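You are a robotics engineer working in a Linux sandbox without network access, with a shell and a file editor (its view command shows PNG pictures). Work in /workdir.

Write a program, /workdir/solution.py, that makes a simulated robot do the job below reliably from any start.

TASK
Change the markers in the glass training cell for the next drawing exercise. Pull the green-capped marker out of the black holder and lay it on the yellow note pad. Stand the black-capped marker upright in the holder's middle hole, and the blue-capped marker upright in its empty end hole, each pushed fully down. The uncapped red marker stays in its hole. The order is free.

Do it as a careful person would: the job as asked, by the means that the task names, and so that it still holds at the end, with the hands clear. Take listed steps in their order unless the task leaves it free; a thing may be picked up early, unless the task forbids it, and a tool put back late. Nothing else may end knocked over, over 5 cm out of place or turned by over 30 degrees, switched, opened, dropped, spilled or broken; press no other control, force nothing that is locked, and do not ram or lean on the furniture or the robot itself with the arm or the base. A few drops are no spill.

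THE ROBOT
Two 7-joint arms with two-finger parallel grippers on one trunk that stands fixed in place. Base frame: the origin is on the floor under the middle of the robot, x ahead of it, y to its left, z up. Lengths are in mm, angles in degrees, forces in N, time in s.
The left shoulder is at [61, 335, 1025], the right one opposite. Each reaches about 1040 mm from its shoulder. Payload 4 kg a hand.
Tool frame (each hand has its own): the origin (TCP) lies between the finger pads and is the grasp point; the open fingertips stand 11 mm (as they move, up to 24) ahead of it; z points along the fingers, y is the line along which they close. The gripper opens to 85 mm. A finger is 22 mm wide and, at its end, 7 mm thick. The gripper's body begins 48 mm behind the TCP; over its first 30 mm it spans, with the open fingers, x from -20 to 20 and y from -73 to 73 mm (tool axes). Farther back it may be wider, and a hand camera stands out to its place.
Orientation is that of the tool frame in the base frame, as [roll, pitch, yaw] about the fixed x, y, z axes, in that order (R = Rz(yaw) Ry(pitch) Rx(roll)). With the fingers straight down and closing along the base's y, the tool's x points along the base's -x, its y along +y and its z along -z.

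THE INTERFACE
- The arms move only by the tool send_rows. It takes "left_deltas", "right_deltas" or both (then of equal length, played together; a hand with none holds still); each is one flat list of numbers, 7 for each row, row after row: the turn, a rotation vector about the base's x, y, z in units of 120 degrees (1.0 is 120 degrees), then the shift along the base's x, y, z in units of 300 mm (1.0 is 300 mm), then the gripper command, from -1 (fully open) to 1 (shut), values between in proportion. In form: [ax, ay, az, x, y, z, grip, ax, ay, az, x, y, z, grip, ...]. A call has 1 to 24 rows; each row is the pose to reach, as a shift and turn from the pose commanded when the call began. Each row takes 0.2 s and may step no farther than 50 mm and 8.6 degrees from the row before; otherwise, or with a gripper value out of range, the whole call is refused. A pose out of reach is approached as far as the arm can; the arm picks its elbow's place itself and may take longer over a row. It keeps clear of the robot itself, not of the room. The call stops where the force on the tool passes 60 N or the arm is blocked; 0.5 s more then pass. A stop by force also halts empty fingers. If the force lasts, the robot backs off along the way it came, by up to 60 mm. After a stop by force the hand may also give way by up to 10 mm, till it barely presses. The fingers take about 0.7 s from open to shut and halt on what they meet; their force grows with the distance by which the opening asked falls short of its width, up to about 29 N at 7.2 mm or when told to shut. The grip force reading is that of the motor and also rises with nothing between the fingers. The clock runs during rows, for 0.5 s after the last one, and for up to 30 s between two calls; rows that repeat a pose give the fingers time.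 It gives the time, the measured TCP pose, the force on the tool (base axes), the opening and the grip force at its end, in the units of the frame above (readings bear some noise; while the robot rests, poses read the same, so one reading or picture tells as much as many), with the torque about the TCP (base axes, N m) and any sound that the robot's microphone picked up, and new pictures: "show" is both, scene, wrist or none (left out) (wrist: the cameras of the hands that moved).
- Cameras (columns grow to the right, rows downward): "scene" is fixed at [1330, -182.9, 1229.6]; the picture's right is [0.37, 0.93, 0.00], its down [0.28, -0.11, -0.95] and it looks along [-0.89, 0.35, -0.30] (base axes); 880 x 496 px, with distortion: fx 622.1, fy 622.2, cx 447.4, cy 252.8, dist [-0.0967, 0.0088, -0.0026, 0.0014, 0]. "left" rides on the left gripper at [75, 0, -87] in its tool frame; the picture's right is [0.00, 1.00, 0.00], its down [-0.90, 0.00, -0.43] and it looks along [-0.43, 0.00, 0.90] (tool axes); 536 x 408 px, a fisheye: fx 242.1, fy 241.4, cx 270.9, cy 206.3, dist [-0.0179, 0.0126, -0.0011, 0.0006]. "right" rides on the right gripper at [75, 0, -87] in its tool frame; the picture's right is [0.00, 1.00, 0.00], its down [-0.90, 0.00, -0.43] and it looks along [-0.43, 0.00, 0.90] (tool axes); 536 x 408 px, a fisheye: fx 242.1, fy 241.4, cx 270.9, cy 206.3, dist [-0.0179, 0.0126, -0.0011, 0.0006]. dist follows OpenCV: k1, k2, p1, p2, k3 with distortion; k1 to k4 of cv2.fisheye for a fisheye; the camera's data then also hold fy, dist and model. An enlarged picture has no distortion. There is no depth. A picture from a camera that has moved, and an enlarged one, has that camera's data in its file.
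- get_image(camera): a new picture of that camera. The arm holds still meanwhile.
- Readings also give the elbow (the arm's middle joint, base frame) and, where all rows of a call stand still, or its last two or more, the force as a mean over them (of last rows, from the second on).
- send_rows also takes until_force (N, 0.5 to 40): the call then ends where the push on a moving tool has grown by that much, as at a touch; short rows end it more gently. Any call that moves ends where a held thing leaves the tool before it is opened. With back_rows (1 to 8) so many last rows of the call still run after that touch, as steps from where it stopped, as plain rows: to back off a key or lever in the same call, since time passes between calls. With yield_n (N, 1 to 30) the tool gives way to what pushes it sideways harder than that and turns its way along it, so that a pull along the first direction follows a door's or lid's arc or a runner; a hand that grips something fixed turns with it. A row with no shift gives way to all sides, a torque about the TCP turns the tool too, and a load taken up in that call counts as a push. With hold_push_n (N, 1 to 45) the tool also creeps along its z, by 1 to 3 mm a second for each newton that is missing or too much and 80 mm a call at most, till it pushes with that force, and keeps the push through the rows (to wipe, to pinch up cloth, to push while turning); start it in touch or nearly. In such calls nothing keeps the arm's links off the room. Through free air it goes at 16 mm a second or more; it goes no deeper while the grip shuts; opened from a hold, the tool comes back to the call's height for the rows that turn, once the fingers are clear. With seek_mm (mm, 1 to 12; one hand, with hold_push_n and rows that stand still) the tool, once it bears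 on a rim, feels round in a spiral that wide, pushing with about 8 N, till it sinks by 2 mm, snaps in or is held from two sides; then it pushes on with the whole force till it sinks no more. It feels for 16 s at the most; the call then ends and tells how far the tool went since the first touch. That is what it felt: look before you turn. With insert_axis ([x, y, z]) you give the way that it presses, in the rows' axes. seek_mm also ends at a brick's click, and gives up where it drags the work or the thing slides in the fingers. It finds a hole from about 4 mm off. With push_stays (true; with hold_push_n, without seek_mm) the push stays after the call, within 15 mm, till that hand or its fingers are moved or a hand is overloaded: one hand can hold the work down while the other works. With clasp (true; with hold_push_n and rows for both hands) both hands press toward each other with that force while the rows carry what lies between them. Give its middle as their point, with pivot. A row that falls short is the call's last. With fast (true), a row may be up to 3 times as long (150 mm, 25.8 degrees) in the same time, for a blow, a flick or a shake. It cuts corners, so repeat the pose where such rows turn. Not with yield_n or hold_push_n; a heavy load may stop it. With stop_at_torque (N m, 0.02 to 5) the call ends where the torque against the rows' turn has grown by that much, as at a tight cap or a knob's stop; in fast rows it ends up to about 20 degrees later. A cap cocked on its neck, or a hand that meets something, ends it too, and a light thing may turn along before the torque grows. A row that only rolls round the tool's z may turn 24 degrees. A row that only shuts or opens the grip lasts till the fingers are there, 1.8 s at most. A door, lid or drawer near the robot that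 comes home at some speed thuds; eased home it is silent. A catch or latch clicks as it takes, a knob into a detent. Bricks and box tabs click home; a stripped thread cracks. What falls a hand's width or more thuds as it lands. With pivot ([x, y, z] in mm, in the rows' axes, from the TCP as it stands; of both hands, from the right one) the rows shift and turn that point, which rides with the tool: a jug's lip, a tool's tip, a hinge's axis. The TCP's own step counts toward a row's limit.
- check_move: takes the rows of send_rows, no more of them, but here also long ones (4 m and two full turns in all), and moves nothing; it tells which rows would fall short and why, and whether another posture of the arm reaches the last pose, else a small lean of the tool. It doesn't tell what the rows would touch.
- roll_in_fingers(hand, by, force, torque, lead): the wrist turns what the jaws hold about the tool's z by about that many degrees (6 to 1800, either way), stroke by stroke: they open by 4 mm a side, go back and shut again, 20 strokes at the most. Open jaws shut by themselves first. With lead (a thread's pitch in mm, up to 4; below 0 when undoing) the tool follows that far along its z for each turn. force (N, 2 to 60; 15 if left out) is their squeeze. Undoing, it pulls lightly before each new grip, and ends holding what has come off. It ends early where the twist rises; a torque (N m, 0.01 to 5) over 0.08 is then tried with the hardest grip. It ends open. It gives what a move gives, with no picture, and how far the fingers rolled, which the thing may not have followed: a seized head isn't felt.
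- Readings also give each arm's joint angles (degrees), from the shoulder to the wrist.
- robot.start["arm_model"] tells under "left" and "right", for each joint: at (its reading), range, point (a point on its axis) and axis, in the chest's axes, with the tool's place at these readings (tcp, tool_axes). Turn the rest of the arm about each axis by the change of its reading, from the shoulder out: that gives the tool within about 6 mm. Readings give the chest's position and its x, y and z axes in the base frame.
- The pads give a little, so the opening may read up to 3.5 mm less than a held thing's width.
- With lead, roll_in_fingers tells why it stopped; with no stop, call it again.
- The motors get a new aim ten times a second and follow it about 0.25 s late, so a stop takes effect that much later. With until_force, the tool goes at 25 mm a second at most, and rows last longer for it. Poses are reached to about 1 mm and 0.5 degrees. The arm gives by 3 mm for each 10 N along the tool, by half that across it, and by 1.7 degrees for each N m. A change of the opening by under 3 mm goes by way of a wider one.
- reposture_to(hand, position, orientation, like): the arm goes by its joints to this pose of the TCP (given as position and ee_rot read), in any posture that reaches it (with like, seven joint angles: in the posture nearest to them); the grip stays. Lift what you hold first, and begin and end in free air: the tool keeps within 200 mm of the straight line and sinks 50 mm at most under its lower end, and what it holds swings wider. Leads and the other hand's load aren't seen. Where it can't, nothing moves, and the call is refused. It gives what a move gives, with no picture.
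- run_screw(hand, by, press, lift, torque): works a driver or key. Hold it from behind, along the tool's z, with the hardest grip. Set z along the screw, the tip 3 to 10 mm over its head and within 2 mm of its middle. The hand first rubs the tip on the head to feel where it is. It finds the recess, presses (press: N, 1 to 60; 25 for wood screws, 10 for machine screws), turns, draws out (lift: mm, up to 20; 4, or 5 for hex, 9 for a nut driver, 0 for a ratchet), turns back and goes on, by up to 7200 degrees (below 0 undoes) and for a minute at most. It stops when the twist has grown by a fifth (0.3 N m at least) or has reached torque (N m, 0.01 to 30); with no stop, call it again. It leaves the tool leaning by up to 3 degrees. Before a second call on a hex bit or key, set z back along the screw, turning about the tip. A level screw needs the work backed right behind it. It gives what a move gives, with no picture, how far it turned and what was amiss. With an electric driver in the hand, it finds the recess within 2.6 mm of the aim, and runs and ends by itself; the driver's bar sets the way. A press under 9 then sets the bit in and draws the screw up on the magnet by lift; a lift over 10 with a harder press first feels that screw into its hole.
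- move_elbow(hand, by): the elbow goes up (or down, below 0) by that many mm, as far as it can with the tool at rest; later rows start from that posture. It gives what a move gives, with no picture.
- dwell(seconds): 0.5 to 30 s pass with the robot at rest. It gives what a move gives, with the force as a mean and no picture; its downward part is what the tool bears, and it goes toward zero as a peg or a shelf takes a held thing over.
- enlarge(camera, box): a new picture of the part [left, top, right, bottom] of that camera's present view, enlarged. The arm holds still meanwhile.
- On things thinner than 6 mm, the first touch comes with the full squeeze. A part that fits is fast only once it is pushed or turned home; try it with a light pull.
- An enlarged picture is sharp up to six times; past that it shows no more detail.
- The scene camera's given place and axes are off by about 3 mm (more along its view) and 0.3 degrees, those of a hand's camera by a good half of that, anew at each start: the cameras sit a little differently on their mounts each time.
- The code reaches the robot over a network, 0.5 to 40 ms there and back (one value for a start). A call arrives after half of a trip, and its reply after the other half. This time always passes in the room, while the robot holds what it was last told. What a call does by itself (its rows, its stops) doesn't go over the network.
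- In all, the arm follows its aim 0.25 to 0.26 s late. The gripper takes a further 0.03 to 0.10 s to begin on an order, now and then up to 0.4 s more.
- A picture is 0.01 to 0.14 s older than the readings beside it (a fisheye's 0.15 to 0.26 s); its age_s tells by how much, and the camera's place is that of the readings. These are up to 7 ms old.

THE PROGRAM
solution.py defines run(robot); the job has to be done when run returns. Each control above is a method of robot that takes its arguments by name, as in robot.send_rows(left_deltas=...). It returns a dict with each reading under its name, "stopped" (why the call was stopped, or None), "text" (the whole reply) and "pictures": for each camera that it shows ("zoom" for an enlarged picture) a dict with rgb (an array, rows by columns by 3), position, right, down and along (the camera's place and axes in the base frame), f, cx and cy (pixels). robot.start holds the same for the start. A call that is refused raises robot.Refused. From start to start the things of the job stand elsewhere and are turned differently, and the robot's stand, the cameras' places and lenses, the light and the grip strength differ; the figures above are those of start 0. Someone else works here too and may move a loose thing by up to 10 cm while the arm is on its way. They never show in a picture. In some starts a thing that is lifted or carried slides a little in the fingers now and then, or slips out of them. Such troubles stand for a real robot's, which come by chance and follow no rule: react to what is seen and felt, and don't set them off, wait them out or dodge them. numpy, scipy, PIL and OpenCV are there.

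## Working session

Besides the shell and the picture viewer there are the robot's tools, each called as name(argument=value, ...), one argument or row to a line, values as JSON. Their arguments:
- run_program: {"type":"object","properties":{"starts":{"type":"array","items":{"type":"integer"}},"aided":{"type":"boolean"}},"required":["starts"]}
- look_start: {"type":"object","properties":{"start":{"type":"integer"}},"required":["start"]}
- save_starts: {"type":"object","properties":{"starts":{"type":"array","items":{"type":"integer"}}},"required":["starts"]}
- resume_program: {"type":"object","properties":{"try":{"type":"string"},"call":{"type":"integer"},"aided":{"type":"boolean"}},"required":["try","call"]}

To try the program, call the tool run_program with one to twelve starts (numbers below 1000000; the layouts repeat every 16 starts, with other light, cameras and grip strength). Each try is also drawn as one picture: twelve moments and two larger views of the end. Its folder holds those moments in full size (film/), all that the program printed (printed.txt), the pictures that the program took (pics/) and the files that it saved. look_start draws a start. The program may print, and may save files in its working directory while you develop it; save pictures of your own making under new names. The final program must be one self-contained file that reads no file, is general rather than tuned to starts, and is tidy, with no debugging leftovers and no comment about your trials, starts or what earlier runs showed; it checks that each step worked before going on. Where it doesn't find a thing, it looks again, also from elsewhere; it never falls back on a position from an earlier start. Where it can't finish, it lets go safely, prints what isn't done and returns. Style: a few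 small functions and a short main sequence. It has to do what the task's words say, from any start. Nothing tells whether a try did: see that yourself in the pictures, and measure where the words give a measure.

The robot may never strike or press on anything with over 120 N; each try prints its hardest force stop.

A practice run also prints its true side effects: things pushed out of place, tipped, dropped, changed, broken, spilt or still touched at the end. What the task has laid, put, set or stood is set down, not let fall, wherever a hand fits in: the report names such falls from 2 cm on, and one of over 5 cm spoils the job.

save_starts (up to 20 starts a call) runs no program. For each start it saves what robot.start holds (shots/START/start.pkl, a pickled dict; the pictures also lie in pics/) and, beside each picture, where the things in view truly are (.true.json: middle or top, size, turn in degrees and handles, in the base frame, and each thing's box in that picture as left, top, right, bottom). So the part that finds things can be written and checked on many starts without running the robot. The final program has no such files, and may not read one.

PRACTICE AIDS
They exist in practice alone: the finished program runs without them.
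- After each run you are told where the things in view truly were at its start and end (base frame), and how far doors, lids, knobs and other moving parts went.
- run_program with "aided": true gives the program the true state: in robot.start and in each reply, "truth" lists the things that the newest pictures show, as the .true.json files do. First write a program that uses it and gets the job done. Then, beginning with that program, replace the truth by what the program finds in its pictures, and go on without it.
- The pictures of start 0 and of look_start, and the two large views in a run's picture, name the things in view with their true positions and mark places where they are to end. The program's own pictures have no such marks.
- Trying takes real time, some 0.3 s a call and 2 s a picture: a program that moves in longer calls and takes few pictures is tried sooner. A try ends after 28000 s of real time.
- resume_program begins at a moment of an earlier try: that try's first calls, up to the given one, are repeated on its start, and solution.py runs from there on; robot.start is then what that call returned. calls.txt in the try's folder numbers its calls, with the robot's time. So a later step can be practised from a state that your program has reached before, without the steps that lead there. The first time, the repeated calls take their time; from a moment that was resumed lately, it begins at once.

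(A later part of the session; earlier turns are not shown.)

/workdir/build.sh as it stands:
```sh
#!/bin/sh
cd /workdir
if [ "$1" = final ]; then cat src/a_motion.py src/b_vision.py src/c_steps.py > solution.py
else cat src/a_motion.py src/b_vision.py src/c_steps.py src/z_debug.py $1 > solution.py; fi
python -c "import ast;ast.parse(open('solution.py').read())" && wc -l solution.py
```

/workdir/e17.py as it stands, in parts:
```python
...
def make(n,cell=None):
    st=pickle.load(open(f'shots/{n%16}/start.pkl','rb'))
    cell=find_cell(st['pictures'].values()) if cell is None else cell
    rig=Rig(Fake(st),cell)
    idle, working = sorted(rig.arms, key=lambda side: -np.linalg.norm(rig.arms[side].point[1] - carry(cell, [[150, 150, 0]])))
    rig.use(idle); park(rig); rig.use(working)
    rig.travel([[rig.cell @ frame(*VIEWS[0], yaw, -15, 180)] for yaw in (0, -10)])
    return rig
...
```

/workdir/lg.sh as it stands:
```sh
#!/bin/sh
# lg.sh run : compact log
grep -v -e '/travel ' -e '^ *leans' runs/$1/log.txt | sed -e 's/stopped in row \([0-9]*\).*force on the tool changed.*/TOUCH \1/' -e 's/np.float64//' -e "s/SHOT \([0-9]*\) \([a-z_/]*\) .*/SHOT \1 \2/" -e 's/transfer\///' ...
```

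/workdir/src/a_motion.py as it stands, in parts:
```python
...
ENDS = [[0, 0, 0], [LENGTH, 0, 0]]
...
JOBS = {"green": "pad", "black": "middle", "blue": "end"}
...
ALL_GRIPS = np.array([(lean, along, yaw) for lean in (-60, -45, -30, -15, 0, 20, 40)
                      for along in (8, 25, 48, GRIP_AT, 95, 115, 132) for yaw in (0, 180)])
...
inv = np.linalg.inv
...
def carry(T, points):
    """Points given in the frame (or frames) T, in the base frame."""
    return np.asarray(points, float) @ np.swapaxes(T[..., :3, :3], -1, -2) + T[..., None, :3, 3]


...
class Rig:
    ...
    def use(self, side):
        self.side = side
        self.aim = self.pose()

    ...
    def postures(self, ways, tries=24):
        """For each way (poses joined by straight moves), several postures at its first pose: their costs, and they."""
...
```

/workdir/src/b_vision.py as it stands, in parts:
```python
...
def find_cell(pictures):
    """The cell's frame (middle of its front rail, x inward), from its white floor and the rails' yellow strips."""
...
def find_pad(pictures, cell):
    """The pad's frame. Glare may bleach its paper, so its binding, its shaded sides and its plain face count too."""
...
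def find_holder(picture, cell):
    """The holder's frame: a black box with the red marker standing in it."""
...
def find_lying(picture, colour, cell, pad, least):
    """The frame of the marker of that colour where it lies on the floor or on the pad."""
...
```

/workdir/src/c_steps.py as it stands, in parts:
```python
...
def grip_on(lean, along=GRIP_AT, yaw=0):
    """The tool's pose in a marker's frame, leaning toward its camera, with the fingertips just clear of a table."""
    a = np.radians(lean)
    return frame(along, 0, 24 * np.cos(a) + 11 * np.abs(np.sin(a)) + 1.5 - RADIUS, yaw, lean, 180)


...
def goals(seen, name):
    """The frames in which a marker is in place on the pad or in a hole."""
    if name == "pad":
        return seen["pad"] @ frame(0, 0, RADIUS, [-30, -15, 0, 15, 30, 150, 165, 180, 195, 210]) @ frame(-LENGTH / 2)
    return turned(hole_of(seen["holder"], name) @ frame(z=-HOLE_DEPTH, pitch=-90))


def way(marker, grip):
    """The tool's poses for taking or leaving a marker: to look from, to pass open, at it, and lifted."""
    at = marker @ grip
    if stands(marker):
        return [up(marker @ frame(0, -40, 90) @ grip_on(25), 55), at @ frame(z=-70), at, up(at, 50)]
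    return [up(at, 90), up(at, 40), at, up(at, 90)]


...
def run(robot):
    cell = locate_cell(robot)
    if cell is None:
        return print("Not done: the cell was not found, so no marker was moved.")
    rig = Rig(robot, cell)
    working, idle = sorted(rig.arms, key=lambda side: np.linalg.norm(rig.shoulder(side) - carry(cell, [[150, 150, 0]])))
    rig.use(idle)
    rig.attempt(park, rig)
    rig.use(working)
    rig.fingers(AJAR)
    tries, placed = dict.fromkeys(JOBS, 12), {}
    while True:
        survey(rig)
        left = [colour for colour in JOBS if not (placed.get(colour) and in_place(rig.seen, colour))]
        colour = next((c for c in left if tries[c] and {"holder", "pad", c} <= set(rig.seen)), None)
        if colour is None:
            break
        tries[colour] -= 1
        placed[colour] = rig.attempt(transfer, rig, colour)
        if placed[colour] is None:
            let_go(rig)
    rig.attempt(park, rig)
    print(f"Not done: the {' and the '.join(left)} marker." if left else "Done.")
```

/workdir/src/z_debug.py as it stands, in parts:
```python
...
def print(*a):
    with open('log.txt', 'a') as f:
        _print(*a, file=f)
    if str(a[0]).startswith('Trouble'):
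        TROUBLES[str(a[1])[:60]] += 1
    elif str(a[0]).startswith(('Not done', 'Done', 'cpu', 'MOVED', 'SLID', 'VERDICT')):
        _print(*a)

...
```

```bash
cd /workdir; sh lg.sh 025_start144 | grep -E "DROP|STROKE|MOVED|Trouble|TAKE|lying black|standing black|held|release/fingers|hole " | cut -c1-170 | head -130
```

```text
     lying black score 0.95 [693.8 317.3 850.8 649.1 184.7 850.8] ERR [ 1.7 -0.5  0.9 -0.3  0.1 -1.6] 
TAKE green 20 @72
#39 t79 lay/release/fingers p[695.4 -80.3 882.4] F[ 0.3  0.2 -1.1] w31.7    
     lying black score 0.96 [693.1 317.6 850.8 648.4 185.  850.8] ERR [ 1.  -0.2  0.9 -1.   0.4 -1.6] 
TAKE black 30 @72
     lying black score 0.98 [694.5 319.7 850.8 651.3 186.5 850.8] ERR [ 2.3  1.9  0.9  1.9  2.  -1.6] 
DROP at [672.8 251.4 963.3]
Trouble: the marker slipped out of the fingers
     lying black score 0.95 [701.1 320.9 850.8 655.8 188.4 850.8] ERR [ 0.2 -0.7  0.9 -0.8 -0.4 -1.5] 
TAKE black 30 @72
     lying black score 0.98 [702.7 322.8 850.8 658.  190.1 850.8] ERR [ 1.8  1.2  0.9  1.4  1.3 -1.5] 
DROP at [688.  213.3 974.5]
Trouble: the marker slipped out of the fingers
     lying black score 0.96 [684.2 289.1 850.8 742.4 161.8 850.8] ERR [-1.7 -0.1  0.9 -1.   0.2 -1.6] 
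TAKE black 0 @95
     lying black score 0.98 [687.4 290.1 850.8 744.1 162.1 850.8] ERR [ 1.5  1.   0.9  0.7  0.6 -1.6] 
#119 t243 lay/release/fingers p[685.3 199.1 870.6] F[-0.1  0.3  0.2] w31.7    
     lying black score 0.96 [686.3 293.8 850.8 683.5 153.8 850.8] ERR [ 0.2 -0.2  0.9 -0.2 -0.2 -1.6] 
TAKE black 20 @72
     lying black score 0.98 [687.3 295.6 850.8 685.6 155.6 850.8] ERR [ 1.1  1.6  0.9  2.   1.6 -1.6] 
DROP at [704.  206.  974.3]
Trouble: the marker slipped out of the fingers
     lying black score 0.96 [665.8 278.6 850.8 747.5 164.9 850.8] ERR [-2.5 -0.6  0.9 -0.8  0.6 -1.6] 
TAKE black -15 @132
     lying black score 0.98 [669.6 279.9 850.8 749.7 165.  850.8] ERR [ 1.3  0.7  0.9  1.5  0.8 -1.6] 
DROP at [709.9 141.  962.6]
Trouble: the marker slipped out of the fingers
     lying black score 0.96 [653.  267.8 850.8 703.5 137.2 850.8] ERR [-1.3  0.2  0.9 -1.   0.2 -1.6] 
TAKE black 10 @72
     lying black score 0.98 [654.8 268.8 850.8 704.1 137.8 850.8] ERR [ 0.5  1.2  0.9 -0.4  0.9 -1.6] 
DROP at [701.6 186.  982.8]
Trouble: the marker slipped out of the fingers
     lying black score 0.94 [651.5 215.  850.8 789.5 191.2 850.8] ERR [-1.7 -2.7  0.9 -1.1  0.4 -1.5] 
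TAKE black 0 @25
     lying black score 0.97 [651.5 217.7 850.8 789.1 192.  850.8] ERR [-1.8  0.   0.9 -1.5  1.3 -1.5] 
#220 t454 lay/release/fingers p[639.2 190.3 872.4] F[-0.1  0.1  0.1] w32.0    
     lying black score 0.96 [639.9 212.4 850.8 635.9  72.4 850.8] ERR [ 0.7  0.4  0.9 -0.7  0.4 -1.6] 
TAKE black 20 @72
     lying black score 0.98 [640.4 212.9 850.8 637.5  72.9 850.8] ERR [ 1.2  0.9  0.9  0.8  0.9 -1.6] 
DROP at [709.5 166.7 997.5]
Trouble: the marker slipped out of the fingers
     lying black score 0.88 [775.  202.9 850.8 902.4 261.  850.8] ERR [-1.8 -0.9  0.9 -2.1 -0.4 -1.6] 
STROKE tip [120.   -1.5] shift [-81.9 -37.4] axis [ 56.7  46.  -68.3]
     lying black score 0.89 [703.3 177.6 850.8 832.5 231.6 850.8] ERR [-0.5 -0.7  0.9 -1.1  0.9 -1.6] 
TAKE black -15 @25
     lying black score 0.97 [701.6 178.6 850.8 831.5 230.9 850.8] ERR [-2.2  0.3  0.9 -2.1  0.2 -1.6] 
#292 t598 lay/release/fingers p[613.   63.2 873.1] F[ 1.2 -0.8  0.8] w31.8    
     lying black score 0.96 [600.1  44.1 850.8 672.3 164.1 850.8] ERR [ 1.1 -0.9  0.9 -0.9  0.3 -1.6] 
TAKE black 20 @72
     lying black score 0.97 [598.   42.9 850.8 671.9 161.8 850.8] ERR [-1.  -2.1  0.9 -1.3 -1.9 -1.6] 
     hole score 0.88 (array([776.6, 281. , 907. ]), (-0.9))
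     held black score 0.69 [ 731.9  182.5  929.7  741.2  190.9 1069.2] ERR [-1.5  2.2 -2.5  0.3  0.6 -2.5] vs grip [-0.6  1.1 -0.  -0.6  1.1 -0. ]
MOVED blue marker [766. 122. 851.] [766.  87. 851.] #316-317
#317 t644 insert/move p[756.8 253.7 997.4] F[0.5 1.6 0. ] w0.0  inhand [ -76.6  -88.2   90.  -212.2  -98.9  -49.6] tail-hole [ -10.6 -140.1  -57.2] stopped in row 11 (lef
Trouble: the marker slipped out of the fingers
     lying black score 0.91 [766.3 141.4 850.8 873.6 231.3 850.8] ERR [-2.1 -0.2  0.9 -2.1 -0.2 -1.6] 
TAKE black -30 @72
     lying black score 0.97 [767.2 140.8 850.8 874.5 230.8 850.8] ERR [-1.2 -0.8  0.9 -1.2 -0.7 -1.6] 
#345 t694 lay/release/fingers p[635.9  62.9 872. ] F[-0.4  0.   0.4] w31.9    
     lying black score 0.96 [598.2   3.4 850.8 671.1 122.9 850.8] ERR [ 0.2  0.4  0.9 -1.1  1.2 -1.6] 
TAKE blue -15 @72
Trouble: the marker slipped out of the fingers
     lying black score 0.95 [598.5   3.3 850.8 671.3 122.9 850.8] ERR [ 0.5  0.2  0.9 -0.9  1.1 -1.6] 
TAKE blue -15 @72
#389 t773 lay/release/fingers p[639.2 182.5 874.2] F[-0.4  0.   0.2] w32.0    
     lying black score 0.96 [598.3   3.5 850.8 671.3 122.9 850.8] ERR [ 0.3  0.5  0.9 -0.9  1.2 -1.6] 
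TAKE blue 10 @72
     hole score 0.91 (array([738.1, 280.5, 907. ]), (-0.5))
     held blue score 0.87 [ 714.9  162.9  929.4  732.9  194.5 1064.6] ERR [-1.  -1.2  0.4 -0.2  0.9 -0.2] vs grip [0.5 0.7 0.  0.5 0.7 0. ]
#413 t813 insert/move p[728.4 261.7 996.4] F[-0.2 -0.3 -0.3] w9.9  inhand [ 0.7  1.  -2.   0.7  0.1  0.6] tail-hole [ 0.   0.7 18. ]  
#414 t819 insert/move p[728.1 261.7 967.9] F[-0.3  0.3  0.6] w9.9  inhand [ 1.2 -0.4 -0.2  1.2  0.   0.2] tail-hole [ -0.   -1.5 -10. ]  
#415 t823 insert/move p[727.7 260.7 948.1] F[0.2 0.1 1.3] w9.9  inhand [ 0.9  0.5 -2.   0.9 -0.6 -0. ] tail-hole [ -0.   -0.3 -30. ] TOUCH 20
#416 t825 insert/release/fingers p[728.  261.7 947.6] F[ 0.5 -0.2  0.2] w32.1    
     lying black score 0.95 [598.3   3.5 850.8 671.5 122.8 850.8] ERR [ 0.3  0.4  0.9 -0.7  1.1 -1.6] 
```

```bash
cd /workdir; sed -i 's/dict.fromkeys(JOBS, 12)/dict.fromkeys(JOBS, 20)/' src/c_steps.py; ./build.sh final; awk 'length>120' solution.py; python -m pyflakes solution.py 2>&1 | head; cp solution.py old/final_026.py; mkdir -p old/src_026; cp src/*.py old/src_026; grep -n "print" solution.py
```

```text
746 solution.py
python3.13: No module named pyflakes
260:            print("Trouble:", trouble)
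727:        return print("Not done: the cell was not found, so no marker was moved.")
746:    print(f"Not done: the {' and the '.join(left)} marker." if left else "Done.")
```

run_program(
  starts=[2000,2001,2002,2003,2004,2005,2006,2007,2008,2009,2010,2011],
)

```text
start 2000: the program ran to its end; ended at 314 s after 163 calls; force stops 0; side effects: none; picture: runs/026_start2000/film.png
truly, at the start (base frame, mm): green marker middle [739.0, 281.0, 943.0], turned 180.0 degrees; note pad middle [695.0, -80.0, 850.0], turned 108.0 degrees; black marker middle [672.0, 255.0, 851.0], turned 159.0 degrees; black marker holder second hole top [778.0, 281.0, 877.0], turned -179.0 degrees; blue marker middle [766.0, 122.0, 851.0], turned -90.0 degrees; black marker holder third hole top [739.0, 281.0, 877.0], turned -179.0 degrees; cell door middle [251.0, 401.0, 1227.0], turned to 105.0 degrees (shut 0.0, open 110.0); marker cap middle [739.0, 281.0, 999.0], turned 180.0 degrees; marker cap middle [655.0, 202.0, 852.0], turned 159.0 degrees
truly, at the end (base frame, mm): green marker middle [701.0, -82.0, 859.0], turned -100.0 degrees; note pad middle [695.0, -81.0, 850.0], turned 108.0 degrees; black marker middle [779.0, 283.0, 943.0], turned -112.0 degrees; black marker holder second hole top [778.0, 281.0, 877.0], turned -179.0 degrees; blue marker middle [740.0, 281.0, 943.0], turned -102.0 degrees; black marker holder third hole top [739.0, 281.0, 877.0], turned -179.0 degrees; cell door middle [251.0, 401.0, 1227.0], turned to 105.0 degrees (shut 0.0, open 110.0); cell door handle middle [-15.0, 518.0, 1170.0], turned to 0.0 degrees (shut 0.0, open 90.0)
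truly, parts that move: cell door turns from 0 (shut) to 110 (open) degrees: 105 at the start, 105 to 105 on the way, 105 at the end; toy car wheel turns from 0 (shut) to 360 (open) degrees: 0 at the start, 0 to 0 on the way, 0 at the end; toy car wheel turns from 0 (shut) to 360 (open) degrees: 0 at the start, 0 to 0 on the way, 0 at the end; toy car wheel turns from 0 (shut) to 360 (open) degrees: 0 at the start, 0 to 0 on the way, 0 at the end; controller main switch turns from 0 (shut) to 90 (open) degrees: 90 at the start, 90 to 90 on the way, 90 at the end; cell door handle turns from 0 (shut) to 90 (open) degrees: 0 at the start, 0 to 0 on the way, 0 at the end
Done.

start 2001: the program ran to its end; ended at 254 s after 132 calls; force stops 0; side effects: none; picture: runs/026_start2001/film.png
truly, at the start (base frame, mm): green marker middle [689.0, 331.0, 943.0], turned 180.0 degrees; note pad middle [637.0, -30.0, 850.0], turned 137.0 degrees; black marker middle [622.0, 305.0, 851.0], turned 159.0 degrees; black marker holder second hole top [728.0, 332.0, 877.0], turned -179.0 degrees; blue marker middle [716.0, 172.0, 851.0], turned -90.0 degrees; black marker holder third hole top [689.0, 331.0, 877.0], turned -179.0 degrees; cell door middle [201.0, 451.0, 1227.0], turned to 105.0 degrees (shut 0.0, open 110.0); marker cap middle [689.0, 331.0, 999.0], turned 180.0 degrees; marker cap middle [605.0, 252.0, 852.0], turned 159.0 degrees
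truly, at the end (base frame, mm): green marker middle [641.0, -26.0, 859.0], turned -73.0 degrees; note pad middle [637.0, -30.0, 850.0], turned 137.0 degrees; black marker middle [727.0, 331.0, 943.0], turned -115.0 degrees; black marker holder second hole top [728.0, 332.0, 877.0], turned -179.0 degrees; blue marker middle [689.0, 331.0, 943.0], turned -98.0 degrees; black marker holder third hole top [689.0, 331.0, 877.0], turned -179.0 degrees; cell door middle [201.0, 451.0, 1227.0], turned to 105.0 degrees (shut 0.0, open 110.0)
truly, parts that move: cell door turns from 0 (shut) to 110 (open) degrees: 105 at the start, 105 to 105 on the way, 105 at the end; toy car wheel turns from 0 (shut) to 360 (open) degrees: 0 at the start, 0 to 0 on the way, 0 at the end; toy car wheel turns from 0 (shut) to 360 (open) degrees: 0 at the start, 0 to 0 on the way, 0 at the end; toy car wheel turns from 0 (shut) to 360 (open) degrees: 0 at the start, 0 to 0 on the way, 0 at the end; toy car wheel turns from 0 (shut) to 360 (open) degrees: 0 at the start, 0 to 0 on the way, 0 at the end
Done.

start 2002: the program ran to its end; ended at 313 s after 168 calls; force stops 0; side effects: none; picture: runs/026_start2002/film.png
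truly, at the start (base frame, mm): green marker middle [689.0, 281.0, 943.0], turned -180.0 degrees; note pad middle [709.0, -132.0, 848.0], turned 129.0 degrees; black marker middle [622.0, 256.0, 851.0], turned 159.0 degrees; black marker holder second hole top [728.0, 282.0, 877.0], turned -179.0 degrees; blue marker middle [716.0, 122.0, 851.0], turned -90.0 degrees; black marker holder third hole top [689.0, 281.0, 877.0], turned -179.0 degrees; cell door middle [201.0, 401.0, 1227.0], turned to 105.0 degrees (shut 0.0, open 110.0); marker cap middle [689.0, 281.0, 999.0], turned -180.0 degrees; marker cap middle [605.0, 202.0, 852.0], turned 159.0 degrees; marker cap middle [702.0, 326.0, 852.0], turned 89.0 degrees; red marker middle [766.0, 282.0, 943.0], turned -180.0 degrees; black marker holder middle [739.0, 282.0, 876.0], turned -179.0 degrees
truly, at the end (base frame, mm): green marker middle [713.0, -133.0, 857.0], turned -82.0 degrees; note pad middle [709.0, -131.0, 848.0], turned 129.0 degrees; black marker middle [728.0, 281.0, 943.0], turned -115.0 degrees; black marker holder second hole top [728.0, 282.0, 877.0], turned -179.0 degrees; blue marker middle [689.0, 279.0, 943.0], turned -100.0 degrees; black marker holder third hole top [689.0, 281.0, 877.0], turned -179.0 degrees; cell door middle [201.0, 401.0, 1227.0], turned to 105.0 degrees (shut 0.0, open 110.0); cell door handle middle [-65.0, 518.0, 1170.0], turned to 0.0 degrees (shut 0.0, open 90.0)
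truly, parts that move: cell door turns from 0 (shut) to 110 (open) degrees: 105 at the start, 105 to 105 on the way, 105 at the end; toy car wheel turns from 0 (shut) to 360 (open) degrees: 0 at the start, 0 to 0 on the way, 0 at the end; toy car wheel turns from 0 (shut) to 360 (open) degrees: 0 at the start, 0 to 0 on the way, 0 at the end; toy car wheel turns from 0 (shut) to 360 (open) degrees: 0 at the start, 0 to 0 on the way, 0 at the end; toy car wheel turns from 0 (shut) to 360 (open) degrees: 0 at the start, 0 to 0 on the way, 0 at the end; controller main switch turns from 0 (shut) to 90 (open) degrees: 90 at the start, 90 to 90 on the way, 90 at the end; cell door handle turns from 0 (shut) to 90 (open) degrees: 0 at the start, 0 to 0 on the way, 0 at the end
Done.

start 2003: the program ran to its end; ended at 348 s after 187 calls; force stops 0; side effects: none; picture: runs/026_start2003/film.png
truly, at the start (base frame, mm): green marker middle [739.0, 381.0, 943.0], turned 180.0 degrees; note pad middle [667.0, 35.0, 850.0], turned 75.0 degrees; black marker middle [672.0, 355.0, 851.0], turned 159.0 degrees; black marker holder second hole top [778.0, 381.0, 877.0], turned -179.0 degrees; blue marker middle [766.0, 222.0, 851.0], turned -90.0 degrees; black marker holder third hole top [739.0, 381.0, 877.0], turned -179.0 degrees; cell door middle [251.0, 501.0, 1227.0], turned to 105.0 degrees (shut 0.0, open 110.0)
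truly, at the end (base frame, mm): green marker middle [670.0, 31.0, 859.0], turned -136.0 degrees; note pad middle [667.0, 34.0, 850.0], turned 75.0 degrees; black marker middle [780.0, 382.0, 943.0], turned -115.0 degrees; black marker holder second hole top [778.0, 381.0, 877.0], turned -179.0 degrees; blue marker middle [739.0, 382.0, 943.0], turned -6.0 degrees; black marker holder third hole top [739.0, 381.0, 877.0], turned -179.0 degrees; cell door middle [251.0, 501.0, 1227.0], turned to 105.0 degrees (shut 0.0, open 110.0)
truly, parts that move: cell door turns from 0 (shut) to 110 (open) degrees: 105 at the start, 105 to 105 on the way, 105 at the end; toy car wheel turns from 0 (shut) to 360 (open) degrees: 0 at the start, 0 to 0 on the way, 0 at the end; toy car wheel turns from 0 (shut) to 360 (open) degrees: 0 at the start, 0 to 0 on the way, 0 at the end; toy car wheel turns from 0 (shut) to 360 (open) degrees: 0 at the start, 0 to 0 on the way, 0 at the end; toy car wheel turns from 0 (shut) to 360 (open) degrees: 0 at the start, 0 to 0 on the way, 0 at the end
Trouble: the marker slipped out of the fingers
Done.

start 2004: the program ran to its end; ended at 276 s after 139 calls; force stops 0; side effects: none; picture: runs/026_start2004/film.png
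truly, at the start (base frame, mm): green marker middle [739.0, 331.0, 943.0], turned 180.0 degrees; note pad middle [624.0, -21.0, 850.0], turned 19.0 degrees; black marker middle [672.0, 305.0, 851.0], turned 159.0 degrees; black marker holder second hole top [778.0, 331.0, 877.0], turned -179.0 degrees; blue marker middle [766.0, 172.0, 851.0], turned -90.0 degrees; black marker holder third hole top [739.0, 331.0, 877.0], turned -179.0 degrees; cell door middle [251.0, 451.0, 1227.0], turned to 105.0 degrees (shut 0.0, open 110.0); marker cap middle [739.0, 331.0, 999.0], turned 180.0 degrees; marker cap middle [655.0, 252.0, 852.0], turned 159.0 degrees
truly, at the end (base frame, mm): green marker middle [627.0, -24.0, 859.0], turned -139.0 degrees; note pad middle [623.0, -22.0, 850.0], turned 19.0 degrees; black marker middle [778.0, 332.0, 943.0], turned -114.0 degrees; black marker holder second hole top [778.0, 331.0, 877.0], turned -179.0 degrees; blue marker middle [737.0, 331.0, 943.0], turned -95.0 degrees; black marker holder third hole top [739.0, 331.0, 877.0], turned -179.0 degrees; cell door middle [251.0, 451.0, 1227.0], turned to 105.0 degrees (shut 0.0, open 110.0)
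truly, parts that move: cell door turns from 0 (shut) to 110 (open) degrees: 105 at the start, 105 to 105 on the way, 105 at the end; toy car wheel turns from 0 (shut) to 360 (open) degrees: 0 at the start, 0 to 0 on the way, 0 at the end; toy car wheel turns from 0 (shut) to 360 (open) degrees: 0 at the start, 0 to 0 on the way, 0 at the end; toy car wheel turns from 0 (shut) to 360 (open) degrees: 0 at the start, 0 to 0 on the way, 0 at the end; toy car wheel turns from 0 (shut) to 360 (open) degrees: 0 at the start, 0 to 0 on the way, 0 at the end; cell door handle turns from 0 (shut) to 90 (open) degrees: 0 at the start, 0 to 0 on the way, 0 at the end
Done.

start 2005: the program ran to its end; ended at 403 s after 214 calls; force stops 0; side effects: none; picture: runs/026_start2005/film.png
truly, at the start (base frame, mm): green marker middle [739.0, 331.0, 943.0], turned -180.0 degrees; note pad middle [648.0, -39.0, 850.0], turned 56.0 degrees; black marker middle [672.0, 306.0, 851.0], turned 159.0 degrees; black marker holder second hole top [778.0, 332.0, 877.0], turned -179.0 degrees; blue marker middle [766.0, 172.0, 851.0], turned -90.0 degrees; black marker holder third hole top [739.0, 331.0, 877.0], turned -179.0 degrees; cell door middle [251.0, 451.0, 1227.0], turned to 105.0 degrees (shut 0.0, open 110.0); marker cap middle [655.0, 252.0, 852.0], turned 159.0 degrees
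truly, at the end (base frame, mm): green marker middle [647.0, -48.0, 859.0], turned -150.0 degrees; note pad middle [647.0, -40.0, 850.0], turned 56.0 degrees; black marker middle [776.0, 334.0, 943.0], turned -113.0 degrees; black marker holder second hole top [778.0, 332.0, 877.0], turned -179.0 degrees; blue marker middle [739.0, 332.0, 943.0], turned -50.0 degrees; black marker holder third hole top [739.0, 331.0, 877.0], turned -179.0 degrees; cell door middle [251.0, 451.0, 1227.0], turned to 105.0 degrees (shut 0.0, open 110.0); cell door handle middle [-15.0, 568.0, 1170.0], turned to 0.0 degrees (shut 0.0, open 90.0)
truly, parts that move: cell door turns from 0 (shut) to 110 (open) degrees: 105 at the start, 105 to 105 on the way, 105 at the end; toy car wheel turns from 0 (shut) to 360 (open) degrees: 0 at the start, 0 to 0 on the way, 0 at the end; controller main switch turns from 0 (shut) to 90 (open) degrees: 90 at the start, 90 to 90 on the way, 90 at the end; toy car wheel turns from 0 (shut) to 360 (open) degrees: 0 at the start, 0 to 0 on the way, 0 at the end; toy car wheel turns from 0 (shut) to 360 (open) degrees: 0 at the start, 0 to 0 on the way, 0 at the end; cell door handle turns from 0 (shut) to 90 (open) degrees: 0 at the start, 0 to 0 on the way, 0 at the end
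Trouble: the marker slipped out of the fingers
Trouble: the marker slipped out of the fingers
Trouble: the marker slipped out of the fingers
Done.

start 2006: the program ran to its end; ended at 267 s after 138 calls; force stops 0; side effects: none; picture: runs/026_start2006/film.png
truly, at the start (base frame, mm): green marker middle [739.0, 281.0, 943.0], turned 180.0 degrees; note pad middle [655.0, -132.0, 850.0], turned -121.0 degrees; black marker middle [672.0, 255.0, 851.0], turned 159.0 degrees; blue marker middle [766.0, 122.0, 851.0], turned -90.0 degrees; black marker holder third hole top [739.0, 281.0, 877.0], turned -179.0 degrees; cell door middle [251.0, 401.0, 1227.0], turned to 105.0 degrees (shut 0.0, open 110.0); marker cap middle [739.0, 281.0, 999.0], turned 180.0 degrees; marker cap middle [655.0, 202.0, 852.0], turned 159.0 degrees
truly, at the end (base frame, mm): green marker middle [656.0, -140.0, 859.0], turned -150.0 degrees; note pad middle [655.0, -133.0, 850.0], turned -121.0 degrees; black marker middle [779.0, 282.0, 943.0], turned -114.0 degrees; black marker holder second hole top [778.0, 281.0, 877.0], turned -179.0 degrees; blue marker middle [741.0, 282.0, 943.0], turned -98.0 degrees; black marker holder third hole top [740.0, 281.0, 877.0], turned -179.0 degrees; cell door middle [251.0, 401.0, 1227.0], turned to 105.0 degrees (shut 0.0, open 110.0)
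truly, parts that move: cell door turns from 0 (shut) to 110 (open) degrees: 105 at the start, 105 to 105 on the way, 105 at the end; toy car wheel turns from 0 (shut) to 360 (open) degrees: 0 at the start, 0 to 0 on the way, 0 at the end; controller main switch turns from 0 (shut) to 90 (open) degrees: 90 at the start, 90 to 90 on the way, 90 at the end; toy car wheel turns from 0 (shut) to 360 (open) degrees: 0 at the start, 0 to 0 on the way, 0 at the end; toy car wheel turns from 0 (shut) to 360 (open) degrees: 0 at the start, 0 to 0 on the way, 0 at the end
Done.

start 2007: the program ran to its end; ended at 295 s after 156 calls; force stops 0; side effects: none; picture: runs/026_start2007/film.png
truly, at the start (base frame, mm): green marker middle [689.0, 281.0, 943.0], turned -180.0 degrees; note pad middle [598.0, -81.0, 850.0], turned 118.0 degrees; black marker middle [622.0, 256.0, 851.0], turned 159.0 degrees; black marker holder second hole top [728.0, 282.0, 877.0], turned -179.0 degrees; blue marker middle [716.0, 122.0, 851.0], turned -90.0 degrees; black marker holder third hole top [689.0, 281.0, 877.0], turned -179.0 degrees; cell door middle [201.0, 401.0, 1227.0], turned to 105.0 degrees (shut 0.0, open 110.0); marker cap middle [689.0, 281.0, 999.0], turned -180.0 degrees; marker cap middle [605.0, 202.0, 852.0], turned 159.0 degrees; marker cap middle [702.0, 326.0, 852.0], turned 89.0 degrees; red marker middle [766.0, 282.0, 943.0], turned -180.0 degrees
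truly, at the end (base frame, mm): green marker middle [602.0, -73.0, 859.0], turned -85.0 degrees; note pad middle [598.0, -81.0, 850.0], turned 118.0 degrees; black marker middle [726.0, 281.0, 943.0], turned -114.0 degrees; black marker holder second hole top [728.0, 282.0, 877.0], turned -179.0 degrees; blue marker middle [689.0, 281.0, 943.0], turned -99.0 degrees; black marker holder third hole top [689.0, 281.0, 877.0], turned -179.0 degrees; cell door middle [201.0, 401.0, 1227.0], turned to 105.0 degrees (shut 0.0, open 110.0); cell door handle middle [-65.0, 518.0, 1170.0], turned to 0.0 degrees (shut 0.0, open 90.0)
truly, parts that move: cell door turns from 0 (shut) to 110 (open) degrees: 105 at the start, 105 to 105 on the way, 105 at the end; toy car wheel turns from 0 (shut) to 360 (open) degrees: 0 at the start, 0 to 0 on the way, 0 at the end; controller main switch turns from 0 (shut) to 90 (open) degrees: 90 at the start, 90 to 90 on the way, 90 at the end; toy car wheel turns from 0 (shut) to 360 (open) degrees: 0 at the start, 0 to 0 on the way, 0 at the end; toy car wheel turns from 0 (shut) to 360 (open) degrees: 0 at the start, 0 to 0 on the way, 0 at the end; cell door handle turns from 0 (shut) to 90 (open) degrees: 0 at the start, 0 to 0 on the way, 0 at the end
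Done.

start 2008: the program ran to its end; ended at 488 s after 284 calls; force stops 0; side effects: none; picture: runs/026_start2008/film.png
truly, at the start (base frame, mm): green marker middle [739.0, 281.0, 943.0], turned 180.0 degrees; note pad middle [783.0, -95.0, 848.0], turned -171.0 degrees; black marker middle [672.0, 255.0, 851.0], turned 159.0 degrees; black marker holder second hole top [778.0, 281.0, 877.0], turned -179.0 degrees; blue marker middle [766.0, 122.0, 851.0], turned -90.0 degrees; black marker holder third hole top [739.0, 281.0, 877.0], turned -179.0 degrees; cell door middle [251.0, 401.0, 1227.0], turned to 105.0 degrees (shut 0.0, open 110.0); marker cap middle [655.0, 202.0, 852.0], turned 159.0 degrees
truly, at the end (base frame, mm): green marker middle [784.0, -99.0, 857.0], turned -143.0 degrees; note pad middle [783.0, -95.0, 848.0], turned -171.0 degrees; black marker middle [776.0, 280.0, 943.0], turned -114.0 degrees; black marker holder second hole top [778.0, 281.0, 877.0], turned -179.0 degrees; blue marker middle [738.0, 280.0, 943.0], turned -22.0 degrees; black marker holder third hole top [739.0, 281.0, 877.0], turned -179.0 degrees; cell door middle [251.0, 401.0, 1227.0], turned to 105.0 degrees (shut 0.0, open 110.0)
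truly, parts that move: cell door turns from 0 (shut) to 110 (open) degrees: 105 at the start, 105 to 105 on the way, 105 at the end; toy car wheel turns from 0 (shut) to 360 (open) degrees: 0 at the start, 0 to 0 on the way, 0 at the end; toy car wheel turns from 0 (shut) to 360 (open) degrees: 0 at the start, 0 to 0 on the way, 0 at the end; toy car wheel turns from 0 (shut) to 360 (open) degrees: 0 at the start, 0 to 0 on the way, 0 at the end; toy car wheel turns from 0 (shut) to 360 (open) degrees: 0 at the start, 0 to 0 on the way, 0 at the end; cell door handle turns from 0 (shut) to 90 (open) degrees: 0 at the start, 0 to 0 on the way, 0 at the end
Trouble: the marker slipped out of the fingers
Trouble: the marker slipped out of the fingers
Trouble: the marker slipped out of the fingers
Done.

start 2009: the program ran to its end; ended at 671 s after 366 calls; force stops 0; side effects: none; picture: runs/026_start2009/film.png
truly, at the start (base frame, mm): green marker middle [739.0, 281.0, 943.0], turned 180.0 degrees; note pad middle [632.0, -90.0, 850.0], turned 103.0 degrees; black marker middle [672.0, 255.0, 851.0], turned 159.0 degrees; black marker holder second hole top [778.0, 281.0, 877.0], turned -179.0 degrees; blue marker middle [766.0, 122.0, 851.0], turned -90.0 degrees; black marker holder third hole top [739.0, 281.0, 877.0], turned -179.0 degrees; cell door middle [251.0, 401.0, 1227.0], turned to 105.0 degrees (shut 0.0, open 110.0); marker cap middle [739.0, 281.0, 999.0], turned 180.0 degrees; marker cap middle [655.0, 202.0, 852.0], turned 159.0 degrees
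truly, at the end (base frame, mm): green marker middle [694.0, -110.0, 858.0], turned -53.0 degrees; note pad middle [632.0, -90.0, 850.0], turned 103.0 degrees; black marker middle [778.0, 282.0, 943.0], turned -113.0 degrees; black marker holder second hole top [778.0, 281.0, 877.0], turned -179.0 degrees; blue marker middle [739.0, 282.0, 943.0], turned -98.0 degrees; black marker holder third hole top [739.0, 281.0, 877.0], turned -179.0 degrees; cell door middle [251.0, 401.0, 1227.0], turned to 105.0 degrees (shut 0.0, open 110.0); cell door handle middle [-15.0, 518.0, 1170.0], turned to 0.0 degrees (shut 0.0, open 90.0)
truly, parts that move: cell door turns from 0 (shut) to 110 (open) degrees: 105 at the start, 105 to 105 on the way, 105 at the end; toy car wheel turns from 0 (shut) to 360 (open) degrees: 0 at the start, 0 to 0 on the way, 0 at the end; controller main switch turns from 0 (shut) to 90 (open) degrees: 90 at the start, 90 to 90 on the way, 90 at the end; toy car wheel turns from 0 (shut) to 360 (open) degrees: 0 at the start, 0 to 0 on the way, 0 at the end; toy car wheel turns from 0 (shut) to 360 (open) degrees: 0 at the start, 0 to 0 on the way, 0 at the end; toy car wheel turns from 0 (shut) to 360 (open) degrees: 0 at the start, 0 to 0 on the way, 0 at the end; cell door handle turns from 0 (shut) to 90 (open) degrees: 0 at the start, 0 to 0 on the way, 0 at the end
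Trouble: the marker slipped out of the fingers
Trouble: the marker slipped out of the fingers
Trouble: the marker slipped out of the fingers
Trouble: the marker is out of the hand's reach
Trouble: the marker is out of the hand's reach
Trouble: the marker is out of the hand's reach
Trouble: the marker is out of the hand's reach
Trouble: the marker is out of the hand's reach
Trouble: the marker is out of the hand's reach
Trouble: the marker is out of the hand's reach
Trouble: the marker is out of the hand's reach
Trouble: the marker is out of the hand's reach
Trouble: the marker is out of the hand's reach
Trouble: the marker is out of the hand's reach
Trouble: the marker is out of the hand's reach
Trouble: the marker is out of the hand's reach
Trouble: the marker is out of the hand's reach
Trouble: the marker is out of the hand's reach
Trouble: the marker is out of the hand's reach
Trouble: the marker is out of the hand's reach
Trouble: the marker slipped out of the fingers
Not done: the green marker.

start 2010: the program ran to its end; ended at 236 s after 118 calls; force stops 0; side effects: none; picture: runs/026_start2010/film.png
truly, at the start (base frame, mm): green marker middle [686.0, -288.0, 943.0], turned 135.0 degrees; note pad middle [427.0, -479.0, 850.0], turned 73.0 degrees; black marker middle [621.0, -259.0, 851.0], turned 114.0 degrees; black marker holder second hole top [714.0, -315.0, 877.0], turned 136.0 degrees; blue marker middle [593.0, -420.0, 851.0], turned -135.0 degrees; black marker holder third hole top [686.0, -288.0, 877.0], turned 136.0 degrees; cell door middle [426.0, 141.0, 1227.0], turned to 105.0 degrees (shut 0.0, open 110.0); marker cap middle [686.0, -288.0, 999.0], turned 135.0 degrees; marker cap middle [571.0, -285.0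, 852.0], turned 114.0 degrees
truly, at the end (base frame, mm): green marker middle [424.0, -478.0, 859.0], turned 58.0 degrees; note pad middle [427.0, -479.0, 850.0], turned 73.0 degrees; black marker middle [715.0, -314.0, 943.0], turned -129.0 degrees; black marker holder second hole top [714.0, -315.0, 877.0], turned 136.0 degrees; blue marker middle [687.0, -288.0, 943.0], turned -114.0 degrees; black marker holder third hole top [686.0, -288.0, 877.0], turned 136.0 degrees; cell door middle [426.0, 141.0, 1227.0], turned to 105.0 degrees (shut 0.0, open 110.0); cell door handle middle [320.0, 412.0, 1170.0], turned to 0.0 degrees (shut 0.0, open 90.0)
truly, parts that move: cell door turns from 0 (shut) to 110 (open) degrees: 105 at the start, 105 to 105 on the way, 105 at the end; cell door handle turns from 0 (shut) to 90 (open) degrees: 0 at the start, 0 to 0 on the way, 0 at the end; toy car wheel turns from 0 (shut) to 360 (open) degrees: 0 at the start, 0 to 0 on the way, 0 at the end
Done.

start 2011: the program ran to its end; ended at 343 s after 187 calls; force stops 0; side effects: none; picture: runs/026_start2011/film.png
truly, at the start (base frame, mm): green marker middle [739.0, 281.0, 943.0], turned 180.0 degrees; note pad middle [764.0, 19.0, 848.0], turned 90.0 degrees; black marker middle [672.0, 255.0, 851.0], turned 159.0 degrees; black marker holder second hole top [778.0, 281.0, 877.0], turned -179.0 degrees; blue marker middle [766.0, 122.0, 851.0], turned -90.0 degrees; black marker holder third hole top [739.0, 281.0, 877.0], turned -179.0 degrees; cell door middle [251.0, 401.0, 1227.0], turned to 105.0 degrees (shut 0.0, open 110.0); cell door handle middle [-15.0, 518.0, 1170.0], turned to 0.0 degrees (shut 0.0, open 90.0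); marker cap middle [655.0, 202.0, 852.0], turned 159.0 degrees
truly, at the end (base frame, mm): green marker middle [769.0, 19.0, 857.0], turned -86.0 degrees; note pad middle [764.0, 18.0, 848.0], turned 90.0 degrees; black marker middle [778.0, 281.0, 943.0], turned -115.0 degrees; black marker holder second hole top [778.0, 281.0, 877.0], turned -179.0 degrees; blue marker middle [740.0, 283.0, 943.0], turned -112.0 degrees; black marker holder third hole top [739.0, 281.0, 877.0], turned -179.0 degrees; cell door middle [251.0, 401.0, 1227.0], turned to 105.0 degrees (shut 0.0, open 110.0)
truly, parts that move: cell door turns from 0 (shut) to 110 (open) degrees: 105 at the start, 105 to 105 on the way, 105 at the end; cell door handle turns from 0 (shut) to 90 (open) degrees: 0 at the start, 0 to 0 on the way, 0 at the end; toy car wheel turns from 0 (shut) to 360 (open) degrees: 0 at the start, 0 to 0 on the way, 0 at the end; toy car wheel turns from 0 (shut) to 360 (open) degrees: 0 at the start, 0 to 0 on the way, 0 at the end; toy car wheel turns from 0 (shut) to 360 (open) degrees: 0 at the start, 0 to 0 on the way, 0 at the end; controller main switch turns from 0 (shut) to 90 (open) degrees: 90 at the start, 90 to 90 on the way, 90 at the end
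Done.
```

View /workdir/runs/026_start2009/film.png

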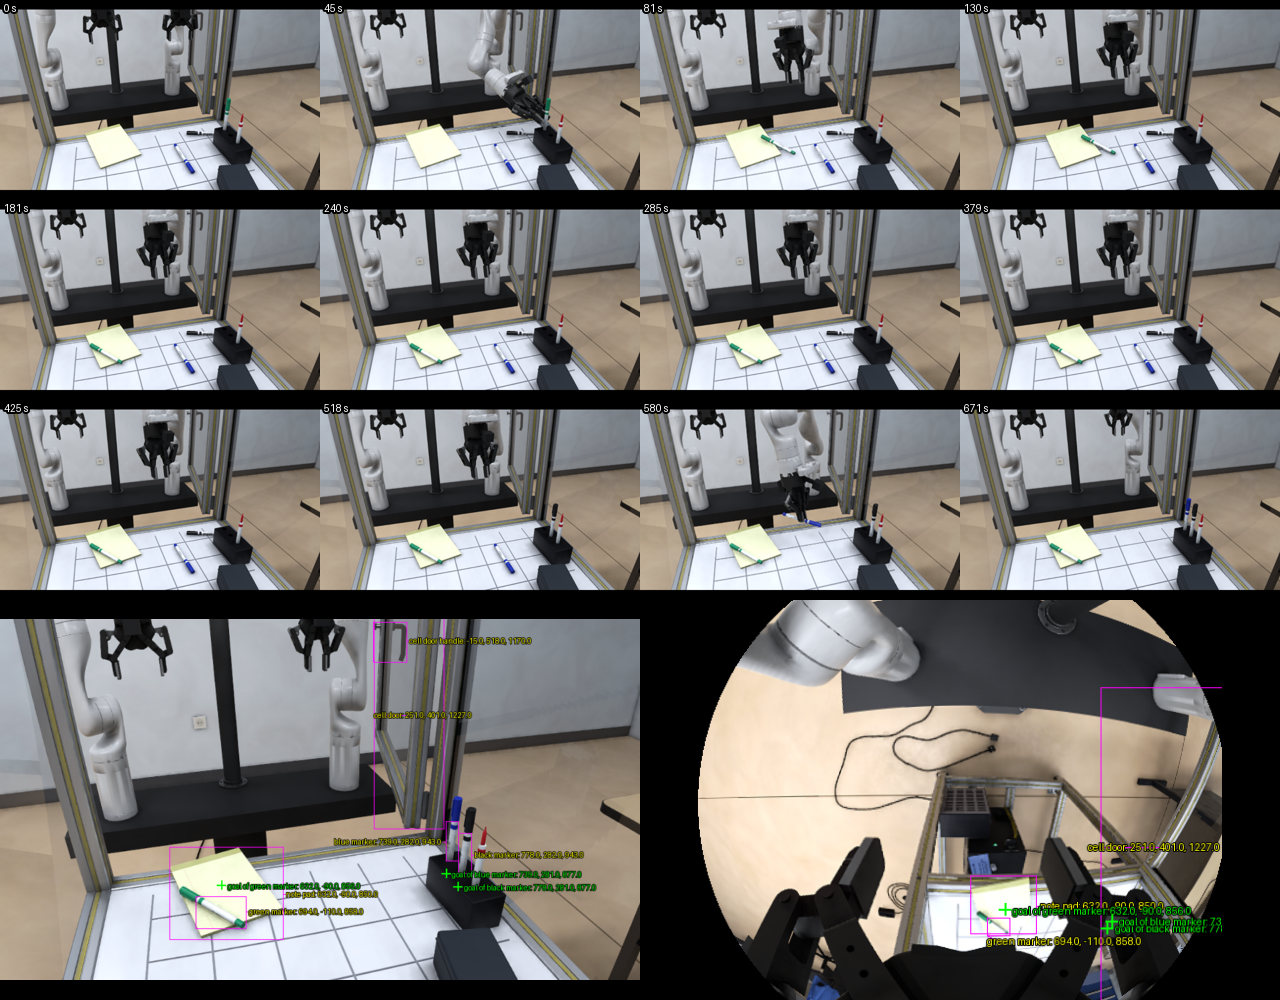

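```bash
cd /workdir; ls runs/026_start2009 runs/026_start2009/pics | head -60; grep -n -v -e reposture -e dwell runs/026_start2009/calls.txt | cut -c1-150 | head -70; cat ev.py | head -40
```

```text
runs/026_start2009:
calls.txt
film
film.png
pics
printed.txt
solution.py

runs/026_start2009/pics:
000_left.json
000_left.png
000_right.json
000_right.png
000_scene.json
000_scene.png
017_scene.json
017_scene.png
019_left.json
019_left.png
028_left.json
028_left.png
057_scene.json
057_scene.png
059_left.json
059_left.png
068_left.json
068_left.png
088_scene.json
088_scene.png
090_left.json
090_left.png
099_left.json
099_left.png
120_scene.json
120_scene.png
122_left.json
122_left.png
130_scene.json
130_scene.png
132_left.json
132_left.png
140_scene.json
140_scene.png
142_left.json
142_left.png
150_scene.json
150_scene.png
152_left.json
152_left.png
160_scene.json
160_scene.png
162_left.json
162_left.png
170_scene.json
170_scene.png
172_left.json
172_left.png
180_scene.json
180_scene.png
182_left.json
4:4 7.0 s send_rows
13:13 22.4 s get_image
15:15 23.4 s get_image
22:22 39.7 s get_image
23:23 41.3 s send_rows
24:24 45.4 s send_rows
25:25 47.1 s send_rows
26:26 50.5 s send_rows
27:27 51.4 s send_rows
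35:35 69.7 s send_rows
36:36 72.2 s send_rows
37:37 73.5 s send_rows
44:44 83.7 s get_image
46:46 84.8 s get_image
53:53 101.9 s get_image
54:54 103.9 s send_rows
55:55 107.3 s send_rows
56:56 108.0 s send_rows
57:57 109.7 s send_rows
58:58 111.7 s send_rows
59:59 113.4 s send_rows
60:60 115.9 s send_rows
61:61 117.2 s send_rows
69:69 130.1 s get_image
71:71 131.1 s get_image
78:78 150.1 s get_image
79:79 152.1 s send_rows
80:80 155.4 s send_rows
81:81 156.2 s send_rows
82:82 157.9 s send_rows
83:83 159.8 s send_rows
86:86 164.0 s send_rows
87:87 166.5 s send_rows
88:88 167.8 s send_rows
96:96 180.9 s get_image
98:98 181.9 s get_image
99:99 190.2 s send_rows
100:100 191.9 s send_rows
101:101 193.2 s send_rows
105:105 195.9 s get_image
107:107 196.9 s get_image
108:108 204.6 s send_rows
109:109 206.3 s send_rows
110:110 207.6 s send_rows
114:114 210.2 s get_image
116:116 211.2 s get_image
117:117 219.4 s send_rows
118:118 221.2 s send_rows
119:119 222.5 s send_rows
123:123 225.0 s get_image
125:125 226.1 s get_image
126:126 234.4 s send_rows
127:127 236.2 s send_rows
128:128 237.5 s send_rows
132:132 240.0 s get_image
134:134 241.1 s get_image
135:135 249.6 s send_rows
136:136 251.3 s send_rows
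137:137 252.6 s send_rows
141:141 255.2 s get_image
143:143 256.2 s get_image
144:144 264.4 s send_rows
145:145 266.1 s send_rows
146:146 267.4 s send_rows
150:150 270.0 s get_image
152:152 271.1 s get_image
153:153 279.4 s send_rows
154:154 281.1 s send_rows
155:155 282.4 s send_rows
159:159 285.0 s get_image
"""Shared helpers for evaluating finders on saved shots."""
exec(open('src/a_motion.py').read()); exec(open('src/b_vision.py').read()); exec(open('src/c_steps.py').read())
import pickle,time,glob,sys
np.set_printoptions(precision=1,suppress=True,linewidth=220)
_fit=fit; D={}
def fit(match,place,seeds,spread,least):
    T=_fit(match,place,seeds,spread,-9); D['s']=0 if T is None else match(T[None])[0]; D['match']=match; return T
def true_ends(truth,colour):
    for t in truth or []:
        if t['name']==colour+' marker':
            caps=np.array([c['centre'] for c in truth if c['name']=='marker cap'] or [[0,0,0]]); d=caps-t['centre']
            d=d[np.argmin(abs(np.linalg.norm(d,axis=1)-56))]
            if abs(np.linalg.norm(d)-56)<3:
                d=d/np.linalg.norm(d); return np.array([t['centre']-66*d,t['centre']+74*d])
def tr(s,name):
    return next((t for t in s['truth'] or [] if t['name']==name),None)
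def shots(pattern):
    for d in sorted(glob.glob('runs/'+pattern)):
        try: S=pickle.load(open(d+'/shots.pkl','rb'))
        except FileNotFoundError: continue
        for i,s in enumerate(S): yield d[5:],i,s
def true_holder(s):
    t=tr(s,'black marker holder')
    return None if t is None else frame(*t['centre'][:2],FLOOR,t['yaw']+179.6)
```

```bash
cd /workdir; cat runs/026_start2009/pics/122_left.json | head -c 700; cat > e26.py <<'E'
from e17 import *
import json
from PIL import Image
def load(p):
    d=json.load(open(p+'.json')); d['rgb']=np.array(Image.open(p+'.png').convert('RGB'))
    for k in ('position','right','down','along','dist'):
        if k in d: d[k]=np.array(d[k])
    return d
if __name__=='__main__':
    R='runs/026_start2009/pics/'
    cell=find_cell([load(R+'000_'+n) for n in ('scene','left','right')])
    rig=make(2009,cell)
    P=[load(R+'120_scene'),load(R+'122_left')]
    seen={'holder':find_holder(P[1],cell),'pad':find_pad(P,cell)}
    for c in JOBS: seen[c]=find_lying(P[1],c,cell,seen['pad'],.64)
    rig.seen=dict(seen,red=goals(seen,'red')[0])
    m=seen['green']; print(carry(m,ENDS),carry(inv(seen['pad']),carry(m,ENDS)),carry(inv(cell),carry(m,ENDS)))
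    pickle.dump((cell,rig.seen),open('/tmp/c2009.pkl','wb'))
    for side in ('left','right'):
        rig.use(side)
        ways=[way(m,g) for g in grip_on(*ALL_GRIPS.T)]
        c=rig.postures(ways,30)[0].min(1)
        print(side,[(tuple(ALL_GRIPS[i]),round(c[i])) for i in np.argsort(c)[:8]])
E
python e26.py 2>&1 | sed 's/np.float64//g'
```

```text
{"position": [681.7, 95.9, 1198.3], "right": [0.1468, -0.9892, 0.0007], "down": [-0.9724, -0.1442, 0.1836], "along": [-0.1815, -0.0277, -0.983], "f": 242.1, "cx": 270.9, "cy": 206.3, "fy": 241.4, "dist": [-0.0179, 0.0126, -0.0011, 0.0006], "model": "fisheye", "age_s": 0.191}[[ 744.9  -69.1  857.2]
 [ 636.1 -157.2  857.2]] [[-116.4    7.9    5.8]
 [  10.    68.1    5.8]] [[ 177.4  -94.5   12.2]
 [  71.  -185.4   12.2]]
left [(((-15.0), (48.0), (180.0)), 5066), (((0.0), (115.0), (0.0)), 5067), (((-30.0), (25.0), (180.0)), 5068), (((-45.0), (8.0), (180.0)), 5069), (((-15.0), (132.0), (180.0)), 5070), (((-30.0), (72.0), (180.0)), 5073), (((-60.0), (8.0), (180.0)), 5074), (((-30.0), (8.0), (180.0)), 5074)]
right [(((-30.0), (25.0), (180.0)), 18), (((-15.0), (72.0), (180.0)), 18), (((-30.0), (8.0), (180.0)), 18), (((-15.0), (48.0), (180.0)), 18), (((-15.0), (95.0), (180.0)), 18), (((-15.0), (115.0), (180.0)), 18), (((-15.0), (25.0), (180.0)), 19), (((-15.0), (8.0), (180.0)), 19)]
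```

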